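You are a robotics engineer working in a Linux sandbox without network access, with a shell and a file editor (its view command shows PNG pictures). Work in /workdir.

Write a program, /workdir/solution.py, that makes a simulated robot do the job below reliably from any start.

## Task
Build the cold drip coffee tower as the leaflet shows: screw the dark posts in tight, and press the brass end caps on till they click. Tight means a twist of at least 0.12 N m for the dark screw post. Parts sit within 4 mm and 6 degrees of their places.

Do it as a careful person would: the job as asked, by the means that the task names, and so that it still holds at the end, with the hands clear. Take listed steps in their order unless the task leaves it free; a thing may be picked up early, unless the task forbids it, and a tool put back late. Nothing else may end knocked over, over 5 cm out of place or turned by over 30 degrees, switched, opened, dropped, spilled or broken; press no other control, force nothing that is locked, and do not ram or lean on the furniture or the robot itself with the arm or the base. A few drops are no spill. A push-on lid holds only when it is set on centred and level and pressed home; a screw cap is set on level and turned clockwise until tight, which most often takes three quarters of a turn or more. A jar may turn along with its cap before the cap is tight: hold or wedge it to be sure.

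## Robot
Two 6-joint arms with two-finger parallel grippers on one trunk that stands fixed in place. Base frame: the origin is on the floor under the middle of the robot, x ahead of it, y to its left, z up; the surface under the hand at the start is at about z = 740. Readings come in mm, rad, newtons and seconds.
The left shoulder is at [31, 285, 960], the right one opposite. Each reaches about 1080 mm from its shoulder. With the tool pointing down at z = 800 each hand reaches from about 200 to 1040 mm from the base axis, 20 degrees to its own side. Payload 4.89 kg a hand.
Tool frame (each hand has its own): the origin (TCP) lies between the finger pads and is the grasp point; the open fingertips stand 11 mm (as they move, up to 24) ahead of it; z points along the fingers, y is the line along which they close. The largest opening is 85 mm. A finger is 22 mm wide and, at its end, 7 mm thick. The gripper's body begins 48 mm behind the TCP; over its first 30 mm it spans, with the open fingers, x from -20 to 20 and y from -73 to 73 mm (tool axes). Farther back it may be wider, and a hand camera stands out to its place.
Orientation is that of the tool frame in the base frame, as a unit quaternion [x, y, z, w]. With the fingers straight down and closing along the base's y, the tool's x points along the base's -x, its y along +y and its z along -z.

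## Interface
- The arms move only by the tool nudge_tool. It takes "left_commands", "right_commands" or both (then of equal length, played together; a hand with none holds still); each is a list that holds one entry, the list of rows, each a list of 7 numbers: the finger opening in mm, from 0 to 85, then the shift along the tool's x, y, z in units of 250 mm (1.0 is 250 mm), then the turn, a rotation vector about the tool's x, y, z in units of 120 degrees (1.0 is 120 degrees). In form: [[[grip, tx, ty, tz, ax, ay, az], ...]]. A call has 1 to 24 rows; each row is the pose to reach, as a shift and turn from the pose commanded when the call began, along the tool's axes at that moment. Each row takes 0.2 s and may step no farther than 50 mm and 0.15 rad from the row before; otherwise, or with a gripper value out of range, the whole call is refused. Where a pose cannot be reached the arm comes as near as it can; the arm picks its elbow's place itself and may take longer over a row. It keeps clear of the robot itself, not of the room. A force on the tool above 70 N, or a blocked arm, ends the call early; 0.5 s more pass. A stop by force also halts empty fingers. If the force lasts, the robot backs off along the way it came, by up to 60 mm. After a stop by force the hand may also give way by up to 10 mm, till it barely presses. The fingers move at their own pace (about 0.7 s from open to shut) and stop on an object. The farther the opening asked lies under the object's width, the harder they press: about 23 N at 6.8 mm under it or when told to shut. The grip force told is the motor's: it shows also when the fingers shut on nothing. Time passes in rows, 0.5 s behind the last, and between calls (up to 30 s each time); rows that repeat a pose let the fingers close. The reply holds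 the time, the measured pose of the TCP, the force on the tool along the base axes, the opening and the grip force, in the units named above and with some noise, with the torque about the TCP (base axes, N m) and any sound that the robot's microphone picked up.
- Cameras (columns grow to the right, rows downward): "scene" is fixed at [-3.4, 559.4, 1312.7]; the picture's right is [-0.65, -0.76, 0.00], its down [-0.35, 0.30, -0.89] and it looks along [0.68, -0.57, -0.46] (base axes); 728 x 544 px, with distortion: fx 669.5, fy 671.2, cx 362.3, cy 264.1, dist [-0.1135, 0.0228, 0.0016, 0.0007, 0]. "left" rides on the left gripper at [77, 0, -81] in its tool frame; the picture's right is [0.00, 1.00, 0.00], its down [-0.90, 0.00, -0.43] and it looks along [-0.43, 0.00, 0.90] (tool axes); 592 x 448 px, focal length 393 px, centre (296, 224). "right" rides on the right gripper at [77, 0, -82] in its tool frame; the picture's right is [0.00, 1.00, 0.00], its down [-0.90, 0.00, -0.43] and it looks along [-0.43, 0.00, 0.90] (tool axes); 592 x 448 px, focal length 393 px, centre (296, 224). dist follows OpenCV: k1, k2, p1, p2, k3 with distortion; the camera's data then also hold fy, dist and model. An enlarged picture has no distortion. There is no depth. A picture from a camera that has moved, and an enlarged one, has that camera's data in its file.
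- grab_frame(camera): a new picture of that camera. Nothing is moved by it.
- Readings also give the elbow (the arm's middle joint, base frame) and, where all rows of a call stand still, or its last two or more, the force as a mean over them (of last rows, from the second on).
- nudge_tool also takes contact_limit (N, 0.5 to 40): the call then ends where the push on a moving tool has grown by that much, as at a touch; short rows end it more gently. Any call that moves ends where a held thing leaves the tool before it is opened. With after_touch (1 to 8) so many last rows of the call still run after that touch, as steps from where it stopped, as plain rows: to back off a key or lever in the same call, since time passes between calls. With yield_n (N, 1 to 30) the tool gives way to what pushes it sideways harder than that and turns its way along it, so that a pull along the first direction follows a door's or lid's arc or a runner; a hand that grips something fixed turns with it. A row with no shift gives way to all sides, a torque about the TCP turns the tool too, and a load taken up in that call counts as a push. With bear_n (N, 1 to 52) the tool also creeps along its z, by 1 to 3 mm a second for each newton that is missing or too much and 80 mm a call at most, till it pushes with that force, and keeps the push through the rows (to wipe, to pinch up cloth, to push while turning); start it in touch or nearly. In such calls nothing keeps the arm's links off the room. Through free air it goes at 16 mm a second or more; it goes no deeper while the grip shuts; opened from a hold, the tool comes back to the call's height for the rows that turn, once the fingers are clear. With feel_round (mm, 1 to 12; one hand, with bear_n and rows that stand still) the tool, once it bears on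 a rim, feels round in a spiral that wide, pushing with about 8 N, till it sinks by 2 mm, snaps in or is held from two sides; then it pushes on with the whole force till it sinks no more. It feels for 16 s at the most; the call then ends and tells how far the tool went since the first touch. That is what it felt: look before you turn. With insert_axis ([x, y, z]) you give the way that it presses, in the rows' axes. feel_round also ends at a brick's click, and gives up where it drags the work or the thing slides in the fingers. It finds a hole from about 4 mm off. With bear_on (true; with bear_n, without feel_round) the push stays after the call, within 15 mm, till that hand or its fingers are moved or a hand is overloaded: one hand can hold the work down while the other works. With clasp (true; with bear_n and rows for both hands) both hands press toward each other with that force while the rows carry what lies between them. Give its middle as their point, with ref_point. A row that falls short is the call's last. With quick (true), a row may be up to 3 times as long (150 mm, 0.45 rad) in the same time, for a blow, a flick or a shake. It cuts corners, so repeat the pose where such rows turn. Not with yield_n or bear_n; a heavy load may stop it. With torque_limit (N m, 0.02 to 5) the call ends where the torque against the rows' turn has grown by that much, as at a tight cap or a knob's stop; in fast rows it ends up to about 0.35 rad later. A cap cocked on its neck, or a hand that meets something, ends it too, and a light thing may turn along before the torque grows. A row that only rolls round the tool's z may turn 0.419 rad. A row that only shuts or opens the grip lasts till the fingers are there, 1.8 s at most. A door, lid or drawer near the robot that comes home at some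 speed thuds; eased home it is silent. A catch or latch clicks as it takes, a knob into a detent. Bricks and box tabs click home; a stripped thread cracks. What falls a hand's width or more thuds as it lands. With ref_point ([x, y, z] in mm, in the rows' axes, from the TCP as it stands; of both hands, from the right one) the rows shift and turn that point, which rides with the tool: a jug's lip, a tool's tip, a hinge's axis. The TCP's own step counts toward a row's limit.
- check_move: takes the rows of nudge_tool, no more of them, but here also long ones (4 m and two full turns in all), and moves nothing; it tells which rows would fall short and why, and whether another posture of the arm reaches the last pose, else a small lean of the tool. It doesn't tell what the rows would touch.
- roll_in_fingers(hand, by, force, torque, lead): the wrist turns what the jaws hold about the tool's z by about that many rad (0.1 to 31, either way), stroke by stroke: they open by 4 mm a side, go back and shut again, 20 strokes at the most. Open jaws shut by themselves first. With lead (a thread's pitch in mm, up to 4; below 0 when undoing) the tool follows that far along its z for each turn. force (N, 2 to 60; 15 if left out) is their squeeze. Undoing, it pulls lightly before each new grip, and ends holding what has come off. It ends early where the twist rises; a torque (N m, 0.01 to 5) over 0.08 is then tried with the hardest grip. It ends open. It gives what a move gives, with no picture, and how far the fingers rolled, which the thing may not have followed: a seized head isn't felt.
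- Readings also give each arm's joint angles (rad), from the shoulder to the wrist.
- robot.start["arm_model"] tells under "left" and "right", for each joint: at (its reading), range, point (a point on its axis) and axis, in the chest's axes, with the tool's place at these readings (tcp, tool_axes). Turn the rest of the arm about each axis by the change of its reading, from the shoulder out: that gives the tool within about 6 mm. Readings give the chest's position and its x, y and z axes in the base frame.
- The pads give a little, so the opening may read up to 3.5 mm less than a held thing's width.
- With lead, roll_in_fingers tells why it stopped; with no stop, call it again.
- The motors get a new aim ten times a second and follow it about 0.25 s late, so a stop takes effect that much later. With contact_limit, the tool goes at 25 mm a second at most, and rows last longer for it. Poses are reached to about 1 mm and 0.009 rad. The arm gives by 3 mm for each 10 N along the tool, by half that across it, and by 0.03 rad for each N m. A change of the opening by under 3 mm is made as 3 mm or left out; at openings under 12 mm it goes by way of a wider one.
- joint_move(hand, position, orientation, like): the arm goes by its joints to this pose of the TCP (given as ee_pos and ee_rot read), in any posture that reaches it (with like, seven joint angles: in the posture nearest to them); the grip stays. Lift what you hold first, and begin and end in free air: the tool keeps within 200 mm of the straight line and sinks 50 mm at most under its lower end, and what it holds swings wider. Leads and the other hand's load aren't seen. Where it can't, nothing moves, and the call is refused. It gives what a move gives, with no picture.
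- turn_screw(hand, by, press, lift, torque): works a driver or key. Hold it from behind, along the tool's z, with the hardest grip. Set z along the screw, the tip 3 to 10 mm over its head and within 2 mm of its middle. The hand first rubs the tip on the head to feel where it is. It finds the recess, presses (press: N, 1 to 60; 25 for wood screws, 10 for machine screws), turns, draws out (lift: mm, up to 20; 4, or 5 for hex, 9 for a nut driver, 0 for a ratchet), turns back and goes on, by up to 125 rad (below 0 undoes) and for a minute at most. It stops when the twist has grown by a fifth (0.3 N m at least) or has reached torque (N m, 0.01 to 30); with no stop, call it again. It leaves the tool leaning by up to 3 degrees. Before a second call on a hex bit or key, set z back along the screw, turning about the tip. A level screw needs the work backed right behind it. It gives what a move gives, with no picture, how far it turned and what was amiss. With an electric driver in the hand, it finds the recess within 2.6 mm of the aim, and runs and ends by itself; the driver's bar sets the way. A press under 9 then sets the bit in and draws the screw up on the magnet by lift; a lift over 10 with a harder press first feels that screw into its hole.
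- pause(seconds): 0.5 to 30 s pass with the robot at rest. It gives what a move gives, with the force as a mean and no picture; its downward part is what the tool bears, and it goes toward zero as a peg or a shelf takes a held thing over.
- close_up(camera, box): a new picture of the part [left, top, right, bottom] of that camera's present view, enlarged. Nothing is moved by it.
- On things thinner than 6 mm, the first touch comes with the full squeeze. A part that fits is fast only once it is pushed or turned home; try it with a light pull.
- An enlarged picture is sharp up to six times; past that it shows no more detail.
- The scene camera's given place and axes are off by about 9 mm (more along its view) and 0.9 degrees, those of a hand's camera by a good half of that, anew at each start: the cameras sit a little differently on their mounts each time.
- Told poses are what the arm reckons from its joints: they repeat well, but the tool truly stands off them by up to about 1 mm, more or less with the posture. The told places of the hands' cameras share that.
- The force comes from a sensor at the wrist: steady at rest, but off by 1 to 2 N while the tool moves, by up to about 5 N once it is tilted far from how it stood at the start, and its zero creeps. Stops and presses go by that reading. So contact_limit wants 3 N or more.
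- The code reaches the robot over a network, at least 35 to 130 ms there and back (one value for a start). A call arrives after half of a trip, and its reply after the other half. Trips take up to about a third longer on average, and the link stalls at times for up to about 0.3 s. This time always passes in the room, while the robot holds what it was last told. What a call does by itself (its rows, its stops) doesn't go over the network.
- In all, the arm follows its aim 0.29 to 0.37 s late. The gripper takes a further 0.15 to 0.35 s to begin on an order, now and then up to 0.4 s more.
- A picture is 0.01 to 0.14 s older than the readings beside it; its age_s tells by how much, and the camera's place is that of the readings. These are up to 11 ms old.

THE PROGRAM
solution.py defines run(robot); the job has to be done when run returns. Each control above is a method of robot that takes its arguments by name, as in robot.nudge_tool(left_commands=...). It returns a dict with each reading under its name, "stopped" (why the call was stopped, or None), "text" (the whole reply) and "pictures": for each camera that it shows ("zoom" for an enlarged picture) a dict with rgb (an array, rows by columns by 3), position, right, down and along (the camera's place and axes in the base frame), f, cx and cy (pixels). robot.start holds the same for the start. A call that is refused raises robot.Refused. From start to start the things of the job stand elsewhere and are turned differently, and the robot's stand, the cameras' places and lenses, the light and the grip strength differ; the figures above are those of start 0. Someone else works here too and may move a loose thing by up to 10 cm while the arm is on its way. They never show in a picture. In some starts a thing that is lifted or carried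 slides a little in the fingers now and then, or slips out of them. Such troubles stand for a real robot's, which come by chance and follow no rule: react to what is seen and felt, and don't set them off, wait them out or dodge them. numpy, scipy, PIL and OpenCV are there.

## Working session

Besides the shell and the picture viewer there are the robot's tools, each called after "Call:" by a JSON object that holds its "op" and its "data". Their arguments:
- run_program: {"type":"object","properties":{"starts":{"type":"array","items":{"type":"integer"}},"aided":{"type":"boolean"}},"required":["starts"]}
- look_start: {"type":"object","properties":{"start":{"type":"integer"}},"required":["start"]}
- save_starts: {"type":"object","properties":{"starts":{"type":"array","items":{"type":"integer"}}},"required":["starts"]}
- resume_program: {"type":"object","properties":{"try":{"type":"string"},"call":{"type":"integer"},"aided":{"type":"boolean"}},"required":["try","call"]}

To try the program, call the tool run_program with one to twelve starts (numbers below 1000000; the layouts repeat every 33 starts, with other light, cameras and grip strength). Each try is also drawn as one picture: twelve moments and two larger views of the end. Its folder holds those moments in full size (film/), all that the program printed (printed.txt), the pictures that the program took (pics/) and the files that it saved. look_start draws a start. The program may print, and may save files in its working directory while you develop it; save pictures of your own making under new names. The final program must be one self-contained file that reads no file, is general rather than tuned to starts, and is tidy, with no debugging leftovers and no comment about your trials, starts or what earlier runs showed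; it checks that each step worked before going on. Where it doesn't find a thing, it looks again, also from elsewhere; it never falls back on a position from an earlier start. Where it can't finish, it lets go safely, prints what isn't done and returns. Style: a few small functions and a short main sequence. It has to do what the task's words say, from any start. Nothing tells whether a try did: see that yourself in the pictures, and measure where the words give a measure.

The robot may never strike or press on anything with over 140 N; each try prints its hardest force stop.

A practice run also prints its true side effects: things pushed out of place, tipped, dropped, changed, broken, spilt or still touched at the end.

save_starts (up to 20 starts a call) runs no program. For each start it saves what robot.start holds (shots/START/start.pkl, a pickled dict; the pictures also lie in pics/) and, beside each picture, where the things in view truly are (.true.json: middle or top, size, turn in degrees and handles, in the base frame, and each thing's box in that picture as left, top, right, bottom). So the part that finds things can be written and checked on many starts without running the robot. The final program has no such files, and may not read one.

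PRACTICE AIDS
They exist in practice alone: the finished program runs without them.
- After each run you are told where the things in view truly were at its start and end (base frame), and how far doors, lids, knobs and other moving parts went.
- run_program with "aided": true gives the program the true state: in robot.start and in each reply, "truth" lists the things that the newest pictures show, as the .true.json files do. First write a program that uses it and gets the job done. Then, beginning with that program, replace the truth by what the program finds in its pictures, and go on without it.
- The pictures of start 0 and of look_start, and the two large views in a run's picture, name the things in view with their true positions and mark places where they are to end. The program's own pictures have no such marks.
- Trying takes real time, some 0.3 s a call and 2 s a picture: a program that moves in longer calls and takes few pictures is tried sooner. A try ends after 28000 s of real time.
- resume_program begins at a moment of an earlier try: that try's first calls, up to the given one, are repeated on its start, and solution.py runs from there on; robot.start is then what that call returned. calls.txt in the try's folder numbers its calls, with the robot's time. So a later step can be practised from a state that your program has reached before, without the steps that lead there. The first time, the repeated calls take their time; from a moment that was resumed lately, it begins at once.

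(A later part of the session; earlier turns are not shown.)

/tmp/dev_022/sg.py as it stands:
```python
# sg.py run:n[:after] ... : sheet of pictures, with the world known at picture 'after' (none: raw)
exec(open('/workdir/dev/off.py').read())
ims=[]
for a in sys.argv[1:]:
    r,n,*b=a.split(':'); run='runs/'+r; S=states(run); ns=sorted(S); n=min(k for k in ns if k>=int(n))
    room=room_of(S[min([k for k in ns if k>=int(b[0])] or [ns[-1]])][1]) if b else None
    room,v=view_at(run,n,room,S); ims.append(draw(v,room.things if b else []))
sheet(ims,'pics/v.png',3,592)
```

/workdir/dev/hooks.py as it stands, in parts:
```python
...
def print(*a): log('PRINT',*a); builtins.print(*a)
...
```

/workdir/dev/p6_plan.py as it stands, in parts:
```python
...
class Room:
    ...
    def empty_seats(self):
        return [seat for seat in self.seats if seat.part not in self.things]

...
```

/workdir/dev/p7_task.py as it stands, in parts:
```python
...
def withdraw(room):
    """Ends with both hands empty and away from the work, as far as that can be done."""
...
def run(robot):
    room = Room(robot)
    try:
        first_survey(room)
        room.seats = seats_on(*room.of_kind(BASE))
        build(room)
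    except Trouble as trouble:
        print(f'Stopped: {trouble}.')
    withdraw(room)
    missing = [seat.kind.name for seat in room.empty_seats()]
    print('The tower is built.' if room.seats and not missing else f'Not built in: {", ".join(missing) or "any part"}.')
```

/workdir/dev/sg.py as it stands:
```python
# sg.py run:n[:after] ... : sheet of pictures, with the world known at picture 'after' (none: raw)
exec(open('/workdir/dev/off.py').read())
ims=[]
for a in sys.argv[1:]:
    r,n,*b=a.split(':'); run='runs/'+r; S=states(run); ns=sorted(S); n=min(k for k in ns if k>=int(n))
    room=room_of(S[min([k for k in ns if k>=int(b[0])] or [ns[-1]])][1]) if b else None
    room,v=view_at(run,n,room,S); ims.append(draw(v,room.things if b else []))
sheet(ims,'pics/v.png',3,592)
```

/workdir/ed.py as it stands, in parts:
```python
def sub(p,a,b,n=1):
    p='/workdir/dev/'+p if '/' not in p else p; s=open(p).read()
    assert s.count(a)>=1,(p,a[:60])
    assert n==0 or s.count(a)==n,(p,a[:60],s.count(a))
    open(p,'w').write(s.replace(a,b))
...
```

```bash
cd /workdir && python dev/sg.py 026_start12:659:664 026_start12:661:664 026_start12:663:664; cat dev/t_drop.py; cat dev/t_plan.py
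```

```text
exec(open('/workdir/dev/off.py').read())
def fake_move(h,goal,*a,**k): h.pose=goal
Hand.move=fake_move
def stage(l,k):
    room=room_of(pickle.load(open(f'worlds/{l}.pkl','rb'))); base=room.of_kind(BASE)[0].pose
    room.seats=[Seat(kind,(x,y,z)) for kind,places,z in STEPS for x,y in sorted(places,key=lambda place:-apply(base,[*place,0])[0])]
    for h in room.hands: h.pose=upright(450,450*h.side,1150)@DOWN; h.width=85
    for s in room.seats[:k]:
        s.part=[t for t in room.others(*room.tower()) if t.kind is s.kind][0]; s.part.pose=room.goal(s)
    return room,room.seats[k]
def carry(room,p):
    h=p.hand; make_way(room,h); h.width=p.hold.opening; travel(room,h,backed(p.pick))
    room.things.remove(p.thing); h.load=Thing(p.thing.kind,inv(p.hold.tool)); h.width=p.hold.width; h.pose=raised(p.pick,p.lift)
    try: travel(room,h,raised(p.place,p.drop))
    finally: room.things.append(p.thing); h.load=None
    h.pose=backed(p.place)
def case(seed,only=None):
    r=np.random.default_rng(seed); l=r.choice(W); k=r.choice(only) if only else r.integers(19); room,seat=stage(l,k); kind=seat.kind
    t=[t for t in room.others(*room.tower()) if t.kind is kind][0]; goal=room.goal(seat)
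    for _ in range(500):
        a=r.uniform(); xy=t.middle[:2]*a+goal[:2,3]*(1-a)+r.normal(0,70,2); tilt=r.choice(kind.tilts[1:] or [0])
        T=resting(kind,*xy,TABLE,tilt*DEG,r.uniform(-np.pi,np.pi)); b=Thing(kind,T).balls()
        if 445<xy[0]<1050 and min((o.gap(b[:,:3])-b[:,3]).min() for o in room.others(t))>1: break
    t.pose=T
    return l,k,room,seat,t,goal,tilt
W=[0,1,2,4,10,15,20]
if __name__=='__main__':
  only=[int(x) for x in sys.argv[3:]]
  for seed in range(int(sys.argv[1]),int(sys.argv[2])):
    l,k,room,seat,t,goal,tilt=case(seed,only); kind=seat.kind; t0=time.time(); m=t.middle; yaw=np.arctan2(t.pose[1,2],t.pose[0,2])/DEG; out=''
    gap=min((o.gap(t.balls()[:,:3])-t.balls()[:,3]).min() for o in room.others(t)); ng=None
    try:
      for _ in range(4):
        p=best_plan(room,grips(room,t),goal,kind is DARK_POST)
        if p: carry(room,p); out+=' ok%.0f'%p.cost; break
        w=way_aside(room,t,goal)
        if not w: out+=' FAIL grips %d'%sum(np.isfinite(g.costs.min()) for g in grips(room,t)); break
        carry(room,w[0]); t.pose=w[1]; out+=' >%.0f'%(tilt_of(w[1])/DEG)
    except Trouble as e: out+=' FAIL way'
    print(seed,'L%d'%l,kind.name,tilt,'(%.0f %.0f y%.0f) gap %.0f'%(*m[:2],yaw,gap),out,'%.0fs'%(time.time()-t0),flush=True)
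exec(open('/workdir/dev/off.py').read())
import pickle
def Q(h,T): q=h.config(T); return '(%.0f %.0f %.0f y%.0f t%.0f)'%(*q[:3],q[3]/DEG,q[4]/DEG)
COST=[]
def fake_move(h,goal,*a,**k): h.pose=goal; COST.append(goal)
Hand.move=fake_move
def dry(room,verbose):
    base=room.of_kind(BASE)[0].pose
    room.seats=[Seat(kind,(x,y,z)) for kind,places,z in STEPS for x,y in sorted(places,key=lambda place:-apply(base,[*place,0])[0])]
    for h in room.hands: h.pose=upright(450,450*h.side,1150)@DOWN; h.width=85
    out=[]
    for t in [t for t in room.others(*room.tower()) if isinstance(t.kind,Round)]:
        if in_the_way(room,t):
            w=way_aside(room,t,None)
            if w: t.pose=w[1]
            out.append("aside "+t.kind.name+(P(w[1]) if w else ' NONE'))
    for seat in room.seats:
        t0=time.time(); goal=room.goal(seat); loose=[t for t in room.others(*room.tower()) if t.kind is seat.kind]
        p=best_plan(room,grips(room,*loose),goal,seat.kind is DARK_POST); note=''
        if not p:
            w=way_aside(room,loose[0],goal)
            if w: loose[0].pose=w[1]; note='R'; p=best_plan(room,grips(room,loose[0]),goal,seat.kind is DARK_POST)
        if not p:
            out.append(seat.kind.name[:4]+'=NONE'); loose[0].pose=goal; seat.part=loose[0]; continue
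        t1=time.time(); h=p.hand; COST.clear()
        try:
            make_way(room,h); h.width=p.hold.width+SPARE; note+='a'; travel(room,h,backed(p.pick)); note=note[:-1]
            room.things.remove(p.thing); h.load=Thing(p.thing.kind,inv(p.hold.tool)); h.width=p.hold.width; h.pose=raised(p.pick,p.lift)
            note+='b'; travel(room,h,raised(p.place,p.drop)); note=note[:-1]
        except Trouble as e: note+='!'
        if p.thing not in room.things: room.things.append(p.thing)
        if verbose: print('%-9s %.1f %s w%.0f hc%.1f pick %s lift %d place %s drop %d stroke %.1f %s | %.1fs %.1fs legs %d'%(seat.kind.name,p.cost,p.hand.name[0],p.hold.width,p.hold.cost,Q(h,p.pick),p.lift,Q(h,p.place),p.drop,p.stroke,note,t1-t0,time.time()-t1,len(COST)),flush=True)
        h.load=None; h.pose=backed(p.place); h.width=p.hold.width+SPARE; p.thing.pose=goal; seat.part=p.thing
        out.append('%s%.1f%s'%(seat.kind.name[:3],p.cost,note))
    return out
for a in sys.argv[1:]:
    v=a.endswith('v'); l=int(a.strip('v')); room=room_of(pickle.load(open(f'worlds/{l}.pkl','rb'))); t=time.time()
    r=dry(room,v); print(l,P(room.of_kind(BASE)[0].pose),' '.join(r),'%.0fs'%(time.time()-t),flush=True)
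```

View /workdir/pics/v.png

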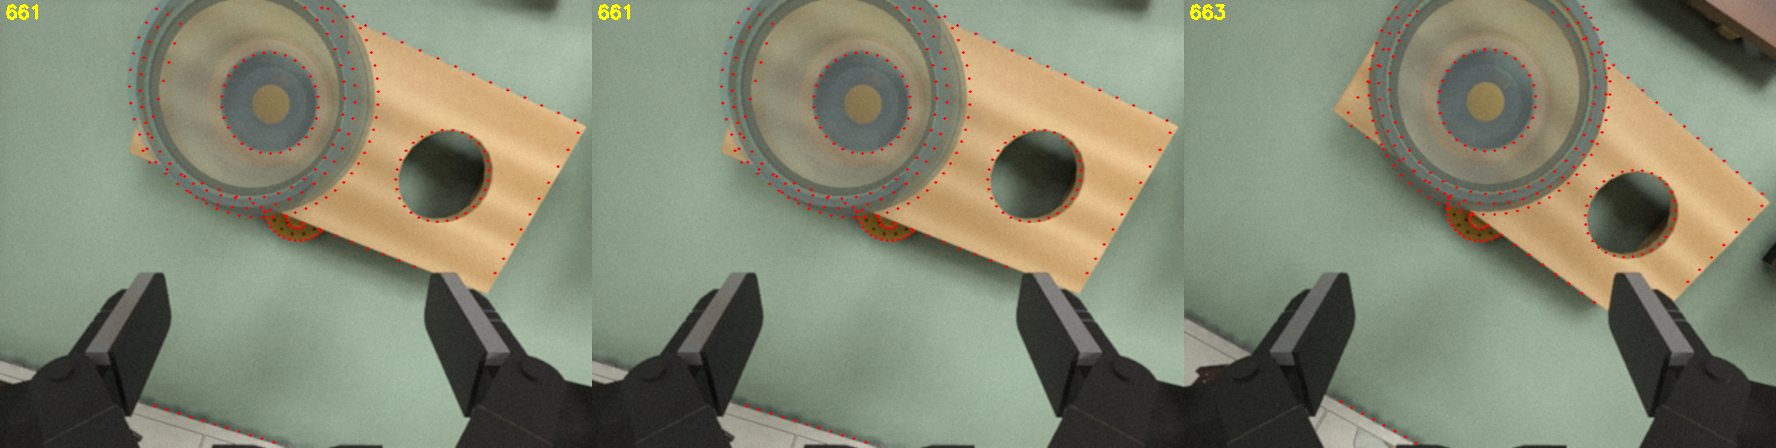

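```bash
cd /workdir && cat > /tmp/e1.py <<'EOF'
import sys; sys.path.insert(0,'/workdir')
from ed import *
sub('p7_task.py','''        print(f'Stopped: {trouble}.')
    withdraw(room)
    missing = [seat.kind.name for seat in room.empty_seats()]
    print('The tower is built.' if room.seats and not missing else f'Not built in: {", ".join(missing) or "any part"}.')''','''        print(f'Stopped: {trouble}.')
    finally:
        withdraw(room)
        missing = [seat.kind.name for seat in room.empty_seats()] if room.seats else ['all parts']
        print(f'Not built in: {", ".join(missing)}.' if missing else 'The tower is built.')''')
EOF
python /tmp/e1.py; cat mk.sh; ./mk.sh; nohup nice python dev/t_drop.py 0 150 > /tmp/drop.txt 2>&1 &
```

```text
#!/bin/bash
# mk.sh [extra files...] : dev build ; mk.sh final : clean build
cd /workdir
if [ "$1" = final ]; then cat dev/p[1-7]_*.py > solution.py; else cat dev/p[1-7]_*.py dev/hooks.py "$@" > solution.py; fi
python -m py_compile solution.py && wc -l solution.py
1925 solution.py
```

Call:
{"op": "run_program", "data": {"starts": [200,201,202,203,204,205,206,207,208,209]}}

```text
start 200: the program ran to its end; ended at 2379 s after 834 calls; force stops 0; side effects: none; picture: runs/027_start200/film.png
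truly, at the start (base frame, mm): drip tower base middle [767.0, -46.0, 750.0], turned -109.0 degrees; pale long post middle [806.0, 283.0, 838.0], turned -89.0 degrees; pale long post middle [807.0, 227.0, 838.0], turned -89.0 degrees; pale long post middle [808.0, 171.0, 838.0], turned -89.0 degrees; pale long post middle [808.0, 115.0, 838.0], turned -89.0 degrees; tower plate middle [581.0, 163.0, 759.0], turned -87.0 degrees; tower plate middle [577.0, -286.0, 759.0], turned -79.0 degrees; coffee carafe middle [888.0, -341.0, 778.0], turned -113.0 degrees; glass funnel middle [800.0, -533.0, 783.0], turned 65.0 degrees; coffee basket middle [545.0, -589.0, 775.0], turned -108.0 degrees; drip screen middle [617.0, -5.0, 751.0], turned -4.0 degrees; water globe middle [690.0, -527.0, 803.0], turned 137.0 degrees; globe lid middle [572.0, -467.0, 757.0], turned 176.0 degrees; dark screw post middle [746.0, 283.0, 821.0], turned -89.0 degrees; brass end cap middle [542.0, 321.0, 752.0], turned -69.0 degrees; dark screw post middle [747.0, 227.0, 821.0], turned -89.0 degrees
truly, at the end (base frame, mm): drip tower base middle [765.0, -43.0, 750.0], turned -113.0 degrees; pale long post middle [835.0, 6.0, 954.0], turned -92.0 degrees; pale long post middle [696.0, -92.0, 954.0], turned -110.0 degrees; pale long post middle [752.0, 41.0, 954.0], turned -97.0 degrees; pale long post middle [779.0, -127.0, 954.0], turned -98.0 degrees; tower plate middle [765.0, -44.0, 870.0], turned -113.0 degrees; tower plate middle [765.0, -43.0, 1015.0], turned -113.0 degrees; coffee carafe middle [766.0, -43.0, 794.0], turned -91.0 degrees; glass funnel middle [766.0, -44.0, 888.0], turned 99.0 degrees; coffee basket middle [767.0, -43.0, 914.0], turned -56.0 degrees; drip screen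 middle [767.0, -44.0, 951.0], turned -11.0 degrees; water globe middle [765.0, -44.0, 1043.0], turned 175.0 degrees; globe lid middle [765.0, -45.0, 1116.0], turned -147.0 degrees; dark screw post middle [696.0, -92.0, 821.0], turned -110.0 degrees; brass end cap middle [779.0, -127.0, 1033.0], turned -106.0 degrees; dark screw post middle [751.0, 40.0, 821.0], turned -77.0 degrees
Trouble: the part slipped out of the fingers.
Trouble: the fingers did not close on the part.
The tower is built.

start 201: the program ran to its end; ended at 2364 s after 879 calls; force stops 0; side effects: none; picture: runs/027_start201/film.png
truly, at the start (base frame, mm): drip tower base middle [830.0, -83.0, 750.0], turned -164.0 degrees; pale long post middle [893.0, 277.0, 838.0], turned -81.0 degrees; pale long post middle [901.0, 222.0, 838.0], turned -81.0 degrees; pale long post middle [910.0, 167.0, 838.0], turned -81.0 degrees; pale long post middle [919.0, 111.0, 838.0], turned -81.0 degrees; tower plate middle [638.0, 57.0, 759.0], turned -88.0 degrees; tower plate middle [647.0, -342.0, 759.0], turned -113.0 degrees; coffee carafe middle [835.0, -576.0, 778.0], turned 154.0 degrees; glass funnel middle [943.0, 12.0, 783.0], turned -169.0 degrees; coffee basket middle [829.0, -479.0, 775.0], turned 80.0 degrees; drip screen middle [715.0, -558.0, 751.0], turned -63.0 degrees; water globe middle [846.0, -368.0, 811.0], turned -119.0 degrees; globe lid middle [621.0, -509.0, 757.0], turned -69.0 degrees; dark screw post middle [833.0, 268.0, 821.0], turned -81.0 degrees; brass end cap middle [571.0, 268.0, 752.0], turned -100.0 degrees; dark screw post middle [842.0, 213.0, 821.0], turned -81.0 degrees
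truly, at the end (base frame, mm): drip tower base middle [826.0, -82.0, 750.0], turned -166.0 degrees; pale long post middle [885.0, -20.0, 954.0], turned -91.0 degrees; pale long post middle [768.0, -143.0, 954.0], turned -106.0 degrees; pale long post middle [745.0, -56.0, 954.0], turned -107.0 degrees; pale long post middle [908.0, -108.0, 954.0], turned -91.0 degrees; tower plate middle [827.0, -82.0, 870.0], turned -166.0 degrees; tower plate middle [827.0, -81.0, 1015.0], turned -166.0 degrees; coffee carafe middle [826.0, -81.0, 794.0], turned -147.0 degrees; glass funnel middle [828.0, -81.0, 888.0], turned 115.0 degrees; coffee basket middle [829.0, -81.0, 914.0], turned 64.0 degrees; drip screen middle [828.0, -81.0, 951.0], turned -19.0 degrees; water globe middle [827.0, -82.0, 1043.0], turned -93.0 degrees; globe lid middle [827.0, -81.0, 1116.0], turned -31.0 degrees; dark screw post middle [745.0, -56.0, 821.0], turned -105.0 degrees; brass end cap middle [907.0, -108.0, 1033.0], turned -130.0 degrees; dark screw post middle [768.0, -143.0, 821.0], turned -107.0 degrees
Trouble: the lid does not go into its place.
The tower is built.

start 202: the program ran to its end; ended at 2017 s after 652 calls; force stops 0; side effects: none; picture: runs/027_start202/film.png
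truly, at the start (base frame, mm): drip tower base middle [569.0, -48.0, 750.0], turned 116.0 degrees; pale long post middle [817.0, 188.0, 838.0], turned -91.0 degrees; pale long post middle [815.0, 132.0, 838.0], turned -91.0 degrees; pale long post middle [814.0, 76.0, 838.0], turned -91.0 degrees; pale long post middle [812.0, 20.0, 838.0], turned -91.0 degrees; tower plate middle [522.0, 182.0, 759.0], turned -92.0 degrees; tower plate middle [540.0, -270.0, 759.0], turned -90.0 degrees; coffee carafe middle [650.0, -509.0, 778.0], turned -135.0 degrees; glass funnel middle [816.0, -182.0, 783.0], turned 14.0 degrees; coffee basket middle [641.0, -222.0, 775.0], turned 179.0 degrees; drip screen middle [517.0, -400.0, 751.0], turned 12.0 degrees; water globe middle [836.0, -344.0, 803.0], turned 164.0 degrees; globe lid middle [542.0, -489.0, 757.0], turned 146.0 degrees; dark screw post middle [757.0, 189.0, 821.0], turned -91.0 degrees; brass end cap middle [624.0, 200.0, 752.0], turned -126.0 degrees; dark screw post middle [755.0, 133.0, 821.0], turned -91.0 degrees
truly, at the end (base frame, mm): drip tower base middle [567.0, -47.0, 750.0], turned 112.0 degrees; pale long post middle [553.0, -130.0, 954.0], turned -127.0 degrees; pale long post middle [581.0, 36.0, 954.0], turned -97.0 degrees; pale long post middle [636.0, -96.0, 954.0], turned -112.0 degrees; pale long post middle [498.0, 3.0, 954.0], turned -82.0 degrees; tower plate middle [567.0, -47.0, 1015.0], turned -68.0 degrees; tower plate middle [567.0, -47.0, 870.0], turned -68.0 degrees; coffee carafe middle [567.0, -48.0, 794.0], turned -98.0 degrees; glass funnel middle [567.0, -48.0, 888.0], turned 37.0 degrees; coffee basket middle [566.0, -49.0, 914.0], turned -158.0 degrees; water globe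 middle [567.0, -48.0, 1043.0], turned -174.0 degrees; globe lid middle [567.0, -48.0, 1116.0], turned -161.0 degrees; dark screw post middle [498.0, 2.0, 821.0], turned -110.0 degrees; brass end cap middle [553.0, -130.0, 1033.0], turned -147.0 degrees; dark screw post middle [553.0, -131.0, 821.0], turned -95.0 degrees; brass end cap middle [581.0, 36.0, 1033.0], turned 21.0 degrees
The tower is built.

start 203: the program ran to its end; ended at 2213 s after 770 calls; force stops 0; side effects: none; picture: runs/027_start203/film.png
truly, at the start (base frame, mm): drip tower base middle [620.0, -24.0, 750.0], turned -6.0 degrees; pale long post middle [728.0, 307.0, 838.0], turned -70.0 degrees; pale long post middle [747.0, 255.0, 838.0], turned -70.0 degrees; pale long post middle [766.0, 202.0, 838.0], turned -70.0 degrees; pale long post middle [785.0, 149.0, 838.0], turned -70.0 degrees; tower plate middle [538.0, 238.0, 759.0], turned -87.0 degrees; tower plate middle [515.0, -223.0, 759.0], turned -93.0 degrees; coffee carafe middle [718.0, -479.0, 778.0], turned -7.0 degrees; glass funnel middle [477.0, -32.0, 783.0], turned 59.0 degrees; coffee basket middle [800.0, -307.0, 775.0], turned 52.0 degrees; drip screen middle [830.0, -187.0, 751.0], turned -44.0 degrees; water globe middle [690.0, -259.0, 811.0], turned -94.0 degrees; globe lid middle [551.0, -381.0, 757.0], turned -136.0 degrees; dark screw post middle [672.0, 287.0, 821.0], turned -70.0 degrees; brass end cap middle [588.0, 391.0, 752.0], turned -58.0 degrees; dark screw post middle [691.0, 234.0, 821.0], turned -70.0 degrees
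truly, at the end (base frame, mm): drip tower base middle [617.0, -21.0, 750.0], turned -7.0 degrees; pale long post middle [539.0, -57.0, 954.0], turned -111.0 degrees; pale long post middle [551.0, 33.0, 954.0], turned -97.0 degrees; pale long post middle [682.0, -75.0, 954.0], turned -91.0 degrees; pale long post middle [694.0, 14.0, 954.0], turned -82.0 degrees; tower plate middle [616.0, -21.0, 1015.0], turned 173.0 degrees; tower plate middle [616.0, -21.0, 870.0], turned -7.0 degrees; coffee carafe middle [616.0, -21.0, 794.0], turned 30.0 degrees; glass funnel middle [617.0, -20.0, 888.0], turned 50.0 degrees; coffee basket middle [618.0, -20.0, 914.0], turned 74.0 degrees; drip screen middle [617.0, -19.0, 951.0], turned -22.0 degrees; water globe middle [617.0, -22.0, 1043.0], turned -68.0 degrees; globe lid middle [618.0, -21.0, 1116.0], turned -98.0 degrees; dark screw post middle [539.0, -57.0, 821.0], turned -67.0 degrees; brass end cap middle [551.0, 33.0, 1033.0], turned -97.0 degrees; dark screw post middle [551.0, 33.0, 821.0], turned -80.0 degrees
Trouble: the fingers did not close on the part.
Trouble: the part slipped out of the fingers.
The tower is built.

start 204: the program ran to its end; ended at 2748 s after 1079 calls; force stops 0; side effects: none; picture: runs/027_start204/film.png
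truly, at the start (base frame, mm): drip tower base middle [733.0, 43.0, 750.0], turned 26.0 degrees; pale long post middle [846.0, 363.0, 838.0], turned -102.0 degrees; pale long post middle [834.0, 309.0, 838.0], turned -102.0 degrees; pale long post middle [823.0, 254.0, 838.0], turned -102.0 degrees; pale long post middle [811.0, 199.0, 838.0], turned -102.0 degrees; tower plate middle [624.0, 274.0, 759.0], turned -99.0 degrees; tower plate middle [631.0, -199.0, 759.0], turned -92.0 degrees; coffee carafe middle [955.0, -102.0, 778.0], turned -92.0 degrees; glass funnel middle [849.0, -404.0, 783.0], turned 166.0 degrees; coffee basket middle [595.0, -445.0, 775.0], turned -160.0 degrees; drip screen middle [867.0, -322.0, 751.0], turned -151.0 degrees; water globe middle [809.0, -219.0, 811.0], turned -85.0 degrees; globe lid middle [658.0, -348.0, 757.0], turned -35.0 degrees; dark screw post middle [787.0, 376.0, 821.0], turned -102.0 degrees; brass end cap middle [623.0, 430.0, 752.0], turned -73.0 degrees; dark screw post middle [775.0, 321.0, 821.0], turned -102.0 degrees
truly, at the end (base frame, mm): drip tower base middle [734.0, 42.0, 750.0], turned 23.0 degrees; pale long post middle [782.0, 112.0, 954.0], turned -126.0 degrees; pale long post middle [685.0, -28.0, 954.0], turned -127.0 degrees; pale long post middle [650.0, 55.0, 954.0], turned -127.0 degrees; pale long post middle [817.0, 29.0, 954.0], turned -111.0 degrees; tower plate middle [734.0, 42.0, 870.0], turned -157.0 degrees; tower plate middle [734.0, 42.0, 1015.0], turned -157.0 degrees; coffee carafe middle [734.0, 41.0, 794.0], turned -85.0 degrees; glass funnel middle [735.0, 42.0, 888.0], turned 153.0 degrees; coffee basket middle [735.0, 42.0, 914.0], turned -92.0 degrees; drip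 screen middle [735.0, 41.0, 951.0], turned -131.0 degrees; water globe middle [734.0, 41.0, 1043.0], turned -62.0 degrees; globe lid middle [734.0, 41.0, 1116.0], turned 0.0 degrees; dark screw post middle [650.0, 55.0, 821.0], turned -104.0 degrees; brass end cap middle [783.0, 112.0, 1033.0], turned -95.0 degrees; dark screw post middle [685.0, -28.0, 821.0], turned -127.0 degrees
Trouble: the funnel is not where it was.
Trouble: the part slipped out of the fingers.
Trouble: the part slipped out of the fingers.
Trouble: the fingers did not close on the part.
Trouble: the fingers did not close on the part.
Trouble: the part slipped out of the fingers.
The tower is built.

start 205: the program ran to its end; ended at 1924 s after 632 calls; force stops 0; side effects: none; picture: runs/027_start205/film.png
truly, at the start (base frame, mm): drip tower base middle [658.0, -96.0, 750.0], turned -22.0 degrees; pale long post middle [849.0, 227.0, 838.0], turned -92.0 degrees; pale long post middle [847.0, 171.0, 838.0], turned -92.0 degrees; pale long post middle [845.0, 115.0, 838.0], turned -92.0 degrees; pale long post middle [842.0, 59.0, 838.0], turned -92.0 degrees; tower plate middle [631.0, 123.0, 759.0], turned -103.0 degrees; tower plate middle [668.0, -324.0, 759.0], turned -89.0 degrees; coffee carafe middle [653.0, -538.0, 778.0], turned -102.0 degrees; glass funnel middle [913.0, -288.0, 783.0], turned -2.0 degrees; coffee basket middle [760.0, -506.0, 775.0], turned -12.0 degrees; drip screen middle [755.0, -584.0, 751.0], turned -75.0 degrees; water globe middle [947.0, -115.0, 803.0], turned 95.0 degrees; globe lid middle [876.0, -485.0, 757.0], turned -170.0 degrees; dark screw post middle [789.0, 229.0, 821.0], turned -92.0 degrees; brass end cap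 middle [730.0, 305.0, 752.0], turned -98.0 degrees; dark screw post middle [787.0, 173.0, 821.0], turned -92.0 degrees
truly, at the end (base frame, mm): drip tower base middle [657.0, -97.0, 750.0], turned -28.0 degrees; pale long post middle [742.0, -90.0, 954.0], turned -106.0 degrees; pale long post middle [700.0, -170.0, 954.0], turned -103.0 degrees; pale long post middle [615.0, -23.0, 954.0], turned -102.0 degrees; pale long post middle [573.0, -103.0, 954.0], turned -117.0 degrees; tower plate middle [657.0, -96.0, 1015.0], turned -28.0 degrees; tower plate middle [657.0, -97.0, 870.0], turned -27.0 degrees; coffee carafe middle [657.0, -97.0, 794.0], turned -84.0 degrees; glass funnel middle [657.0, -97.0, 888.0], turned 16.0 degrees; coffee basket middle [658.0, -97.0, 914.0], turned 18.0 degrees; water globe middle [657.0, -97.0, 1043.0], turned 97.0 degrees; globe lid middle [658.0, -98.0, 1116.0], turned -138.0 degrees; dark screw post middle [573.0, -103.0, 821.0], turned -127.0 degrees; brass end cap middle [742.0, -90.0, 1033.0], turned -128.0 degrees; dark screw post middle [615.0, -23.0, 821.0], turned -111.0 degrees; brass end cap middle [615.0, -23.0, 1033.0], turned -173.0 degrees
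The tower is built.

start 206: the program ran to its end; ended at 2055 s after 681 calls; force stops 0; side effects: none; picture: runs/027_start206/film.png
truly, at the start (base frame, mm): drip tower base middle [788.0, 20.0, 750.0], turned -16.0 degrees; pale long post middle [882.0, 340.0, 838.0], turned -84.0 degrees; pale long post middle [888.0, 284.0, 838.0], turned -84.0 degrees; pale long post middle [893.0, 228.0, 838.0], turned -84.0 degrees; pale long post middle [899.0, 173.0, 838.0], turned -84.0 degrees; tower plate middle [635.0, 229.0, 759.0], turned -87.0 degrees; tower plate middle [628.0, -199.0, 759.0], turned -88.0 degrees; coffee carafe middle [905.0, -424.0, 778.0], turned -19.0 degrees; glass funnel middle [751.0, -184.0, 770.0], turned 101.0 degrees; coffee basket middle [787.0, -378.0, 775.0], turned 98.0 degrees; drip screen middle [943.0, -258.0, 751.0], turned -57.0 degrees; water globe middle [825.0, -267.0, 811.0], turned -90.0 degrees; globe lid middle [616.0, -452.0, 757.0], turned 171.0 degrees; dark screw post middle [822.0, 334.0, 821.0], turned -84.0 degrees; brass end cap middle [616.0, 387.0, 752.0], turned -114.0 degrees; dark screw post middle [828.0, 278.0, 821.0], turned -84.0 degrees
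truly, at the end (base frame, mm): drip tower base middle [785.0, 24.0, 750.0], turned -16.0 degrees; pale long post middle [867.0, 47.0, 954.0], turned -92.0 degrees; pale long post middle [842.0, -39.0, 954.0], turned -106.0 degrees; pale long post middle [728.0, 87.0, 954.0], turned -91.0 degrees; pale long post middle [704.0, 0.0, 954.0], turned -107.0 degrees; tower plate middle [785.0, 24.0, 1015.0], turned -16.0 degrees; tower plate middle [785.0, 24.0, 870.0], turned -16.0 degrees; coffee carafe middle [785.0, 23.0, 794.0], turned 51.0 degrees; glass funnel middle [786.0, 24.0, 888.0], turned -158.0 degrees; coffee basket middle [787.0, 25.0, 914.0], turned 127.0 degrees; drip screen middle [787.0, 26.0, 951.0], turned -28.0 degrees; water globe middle [785.0, 25.0, 1043.0], turned -76.0 degrees; globe lid middle [784.0, 25.0, 1116.0], turned -143.0 degrees; dark screw post middle [703.0, 0.0, 821.0], turned -105.0 degrees; brass end cap middle [842.0, -39.0, 1033.0], turned -149.0 degrees; dark screw post middle [728.0, 87.0, 821.0], turned -106.0 degrees
The tower is built.

start 207: the program ran to its end; ended at 2963 s after 1060 calls; force stops 0; side effects: none; picture: runs/027_start207/film.png
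truly, at the start (base frame, mm): drip tower base middle [907.0, 61.0, 750.0], turned 13.0 degrees; pale long post middle [865.0, 365.0, 838.0], turned -105.0 degrees; pale long post middle [850.0, 312.0, 838.0], turned -105.0 degrees; pale long post middle [835.0, 258.0, 838.0], turned -105.0 degrees; pale long post middle [820.0, 204.0, 838.0], turned -105.0 degrees; tower plate middle [590.0, 230.0, 759.0], turned -83.0 degrees; tower plate middle [592.0, -125.0, 759.0], turned -102.0 degrees; coffee carafe middle [815.0, -451.0, 778.0], turned 67.0 degrees; glass funnel middle [736.0, 15.0, 783.0], turned -78.0 degrees; coffee basket middle [654.0, -298.0, 775.0], turned -13.0 degrees; drip screen middle [794.0, -331.0, 751.0], turned 147.0 degrees; water globe middle [897.0, -242.0, 803.0], turned 84.0 degrees; globe lid middle [582.0, -465.0, 757.0], turned -162.0 degrees; dark screw post middle [807.0, 381.0, 821.0], turned -105.0 degrees; brass end cap middle [602.0, 408.0, 752.0], turned -89.0 degrees; dark screw post middle [792.0, 327.0, 821.0], turned -105.0 degrees
truly, at the end (base frame, mm): drip tower base middle [902.0, 66.0, 750.0], turned 11.0 degrees; pale long post middle [823.0, 97.0, 954.0], turned -124.0 degrees; pale long post middle [841.0, 8.0, 954.0], turned -138.0 degrees; pale long post middle [964.0, 125.0, 954.0], turned -139.0 degrees; pale long post middle [982.0, 37.0, 954.0], turned -138.0 degrees; tower plate middle [903.0, 66.0, 870.0], turned -169.0 degrees; tower plate middle [902.0, 66.0, 1015.0], turned 11.0 degrees; coffee carafe middle [903.0, 66.0, 794.0], turned 123.0 degrees; glass funnel middle [903.0, 66.0, 888.0], turned -65.0 degrees; coffee basket middle [904.0, 66.0, 914.0], turned 14.0 degrees; drip screen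 middle [905.0, 66.0, 951.0], turned 174.0 degrees; water globe middle [901.0, 66.0, 1043.0], turned 110.0 degrees; globe lid middle [902.0, 66.0, 1116.0], turned -121.0 degrees; dark screw post middle [841.0, 8.0, 821.0], turned -91.0 degrees; brass end cap middle [823.0, 97.0, 1033.0], turned -109.0 degrees; dark screw post middle [964.0, 125.0, 821.0], turned -109.0 degrees
Trouble: the part slipped out of the fingers.
Trouble: the post does not get tight.
The tower is built.

start 208: the program ran to its end; ended at 3067 s after 1143 calls; force stops 0; side effects: none; picture: runs/027_start208/film.png
truly, at the start (base frame, mm): drip tower base middle [836.0, -77.0, 750.0], turned 13.0 degrees; pale long post middle [885.0, 250.0, 838.0], turned -73.0 degrees; pale long post middle [901.0, 196.0, 838.0], turned -73.0 degrees; pale long post middle [917.0, 143.0, 838.0], turned -73.0 degrees; pale long post middle [934.0, 89.0, 838.0], turned -73.0 degrees; tower plate middle [632.0, 124.0, 759.0], turned -87.0 degrees; tower plate middle [618.0, -311.0, 759.0], turned -85.0 degrees; coffee carafe middle [937.0, -546.0, 778.0], turned -95.0 degrees; glass funnel middle [875.0, -186.0, 770.0], turned 99.0 degrees; coffee basket middle [612.0, -476.0, 775.0], turned -104.0 degrees; drip screen middle [853.0, -549.0, 751.0], turned -75.0 degrees; water globe middle [604.0, -93.0, 803.0], turned -74.0 degrees; globe lid middle [718.0, -523.0, 757.0], turned -120.0 degrees; dark screw post middle [827.0, 232.0, 821.0], turned -73.0 degrees; brass end cap middle [600.0, 274.0, 752.0], turned -66.0 degrees; dark screw post middle [844.0, 179.0, 821.0], turned -73.0 degrees
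truly, at the end (base frame, mm): drip tower base middle [840.0, -79.0, 750.0], turned 11.0 degrees; pale long post middle [901.0, -21.0, 954.0], turned -94.0 degrees; pale long post middle [778.0, -137.0, 954.0], turned -94.0 degrees; pale long post middle [761.0, -49.0, 954.0], turned -94.0 degrees; pale long post middle [919.0, -109.0, 954.0], turned -78.0 degrees; tower plate middle [840.0, -79.0, 870.0], turned -169.0 degrees; tower plate middle [840.0, -78.0, 1015.0], turned 11.0 degrees; coffee carafe middle [840.0, -79.0, 794.0], turned -68.0 degrees; glass funnel middle [841.0, -79.0, 888.0], turned -115.0 degrees; coffee basket middle [841.0, -79.0, 914.0], turned -78.0 degrees; drip screen middle [841.0, -79.0, 951.0], turned -49.0 degrees; water globe middle [840.0, -77.0, 1043.0], turned 14.0 degrees; globe lid middle [840.0, -78.0, 1116.0], turned -169.0 degrees; dark screw post middle [778.0, -137.0, 821.0], turned -30.0 degrees; brass end cap middle [901.0, -21.0, 1033.0], turned -85.0 degrees; dark screw post middle [760.0, -49.0, 821.0], turned -59.0 degrees
Trouble: the fingers did not close on the part.
Trouble: the lid does not go into its place.
Trouble: the lid does not go into its place.
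The tower is built.

start 209: the program ran to its end; ended at 4245 s after 1925 calls; force stops 0; side effects: none; picture: runs/027_start209/film.png
truly, at the start (base frame, mm): drip tower base middle [884.0, 10.0, 750.0], turned -177.0 degrees; pale long post middle [952.0, 411.0, 838.0], turned -99.0 degrees; pale long post middle [943.0, 356.0, 838.0], turned -99.0 degrees; pale long post middle [935.0, 301.0, 838.0], turned -99.0 degrees; pale long post middle [926.0, 245.0, 838.0], turned -99.0 degrees; tower plate middle [696.0, 243.0, 759.0], turned -96.0 degrees; tower plate middle [689.0, -188.0, 759.0], turned -100.0 degrees; coffee carafe middle [837.0, -348.0, 778.0], turned -96.0 degrees; glass funnel middle [839.0, 113.0, 783.0], turned 139.0 degrees; coffee basket middle [955.0, -424.0, 775.0], turned -67.0 degrees; drip screen middle [976.0, -118.0, 751.0], turned 14.0 degrees; water globe middle [867.0, -237.0, 811.0], turned -84.0 degrees; globe lid middle [730.0, -366.0, 757.0], turned -48.0 degrees; dark screw post middle [893.0, 421.0, 821.0], turned -99.0 degrees; brass end cap middle [695.0, 451.0, 752.0], turned -58.0 degrees; dark screw post middle [884.0, 365.0, 821.0], turned -99.0 degrees
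truly, at the end (base frame, mm): drip tower base middle [886.0, 9.0, 750.0], turned 177.0 degrees; pale long post middle [952.0, 411.0, 838.0], turned -99.0 degrees; pale long post middle [943.0, 356.0, 838.0], turned -99.0 degrees; pale long post middle [935.0, 301.0, 838.0], turned -99.0 degrees; pale long post middle [926.0, 245.0, 838.0], turned -99.0 degrees; tower plate middle [887.0, 9.0, 874.0], turned 177.0 degrees; tower plate middle [689.0, -188.0, 759.0], turned -100.0 degrees; coffee carafe middle [886.0, 8.0, 794.0], turned -129.0 degrees; glass funnel middle [886.0, 9.0, 892.0], turned 148.0 degrees; coffee basket middle [957.0, -431.0, 775.0], turned -73.0 degrees; drip screen middle [976.0, -118.0, 751.0], turned 14.0 degrees; water globe middle [867.0, -237.0, 811.0], turned -84.0 degrees; globe lid middle [730.0, -366.0, 757.0], turned -48.0 degrees; dark screw post middle [816.0, 57.0, 821.0], turned -103.0 degrees; brass end cap middle [695.0, 451.0, 752.0], turned -58.0 degrees; dark screw post middle [812.0, -33.0, 821.0], turned -107.0 degrees
Trouble: the funnel does not go into its place.
Trouble: the funnel does not go into its place.
Trouble: the basket does not go into its place.
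Trouble: the basket does not go into its place.
Trouble: the basket does not go into its place.
Trouble: the basket does not go into its place.
Trouble: the basket does not go into its place.
Trouble: the basket does not go into its place.
Trouble: the basket does not go into its place.
Not built in: basket, screen, pale post, pale post, pale post, pale post, plate, cap, cap, cap, cap, globe, lid.
```

```bash
cd /workdir; grep -c . /tmp/drop.txt; grep FAIL /tmp/drop.txt; grep -a -n -E "lower|screw_tight|confirm|TROUBLE|Trouble|slide_of|fit_in" runs/027_start209/log.txt | cut -c1-170 | head -60
```

```text
150
3 L15 dark post 90 (844 99 y-179) gap 1  FAIL grips 0 46s
4 L15 cap 146 (636 314 y16) gap 30  >86 FAIL way 108s
32 L20 dark post 90 (992 296 y119) gap 10  FAIL grips 0 21s
65 L1 dark post 90 (1019 -94 y106) gap 84  FAIL grips 0 16s
69 L0 pale post 90 (814 -19 y166) gap 5  FAIL grips 0 108s
87 L10 pale post 90 (973 -19 y-88) gap 1  FAIL grips 0 102s
103 L4 plate 0 (655 -97 y0) gap -10  FAIL grips 0 3s
121 L1 pale post 90 (742 -191 y79) gap 3  FAIL grips 0 70s
140 L10 pale post 90 (1027 66 y-145) gap 20  FAIL grips 0 21s
136:[ 328| 187|c77] lower high 0.0 
144:[ 339| 204|c84] screw_tight done twist 0.08 
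176:[ 374| 255|c107] lower high 0.4 
235:[ 482| 484|c165] screw_tight done twist 0.11 
265:[ 511| 536|c187] lower high -0.1 
337:[ 644| 794|c258] screw_tight done twist 0.37 
369:[ 666| 844|c282] lower high -1.1 
400:[ 743|1011|c312] screw_tight done twist 0.20 
435:[ 775|1069|c338] lower high 0.8 
468:[ 802|1122|c363] lower high 26.3 
477:[ 809|1133|c370] lower high 25.0 
484:[ 814|1141|c375] lower high 26.2 
493:[ 820|1152|c382] lower high 25.9 
501:[ 827|1162|c388] lower high 26.4 
511:[ 837|1177|c396] lower high 2.2 
543:[ 868|1225|c419] lower high 6.5 
554:[ 879|1240|c427] lower high 5.1 
564:[ 889|1254|c434] lower high 5.5 
573:[ 897|1265|c440] lower high 15.9 
581:[ 904|1275|c445] lower high 14.0 
590:[ 913|1287|c451] lower high 5.2 
601:[ 924|1302|c459] lower high 6.1 
609:[ 930|1311|c464] lower high 20.2 
618:[ 938|1323|c470] lower high 5.1 
628:[ 949|1337|c477] lower high 5.5 
636:[ 957|1348|c482] lower high 18.9 
646:[ 967|1360|c489] lower high 17.4 
655:[ 975|1371|c495] lower high 11.2 
665:[ 983|1383|c502] lower high 22.1 
667:[ 984|1385|c503] PRINT Trouble: the funnel does not go into its place.
775:[1097|1547|c584] lower high 6.8 
785:[1107|1560|c591] lower high 6.7 
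796:[1117|1576|c599] lower high 6.5 
806:[1125|1588|c606] lower high 16.7 
816:[1134|1600|c613] lower high 13.9 
826:[1144|1614|c620] lower high 6.6 
835:[1154|1626|c626] lower high 5.8 
843:[1161|1636|c631] lower high 19.9 
853:[1169|1650|c638] lower high 6.4 
862:[1179|1662|c644] lower high 6.4 
872:[1188|1675|c651] lower high 17.7 
882:[1197|1686|c658] lower high 18.4 
892:[1207|1700|c665] lower high 6.0 
902:[1217|1712|c672] lower high 23.4 
904:[1219|1715|c673] PRINT Trouble: the funnel does not go into its place.
1010:[1320|1872|c752] lower high 5.7 
1019:[1329|1885|c758] lower high 5.6 
1030:[1339|1900|c766] lower high 4.6 
1038:[1347|1910|c771] lower high 14.2 
1048:[1356|1924|c778] lower high 5.1 
1059:[1368|1939|c786] lower high 5.2 
1068:[1378|1951|c792] lower high 4.6 
1078:[1388|1964|c799] lower high 15.6 
1088:[1398|1977|c806] lower high 9.9 
1099:[1408|1992|c814] lower high 4.3 
1136:[1451|2052|c840] lower high 56.5 
1147:[1458|2064|c847] lower high 56.4 
1156:[1464|2072|c852] lower high 56.5 
1165:[1471|2081|c857] lower high 56.7 
1174:[1477|2089|c862] lower high 56.6 
```

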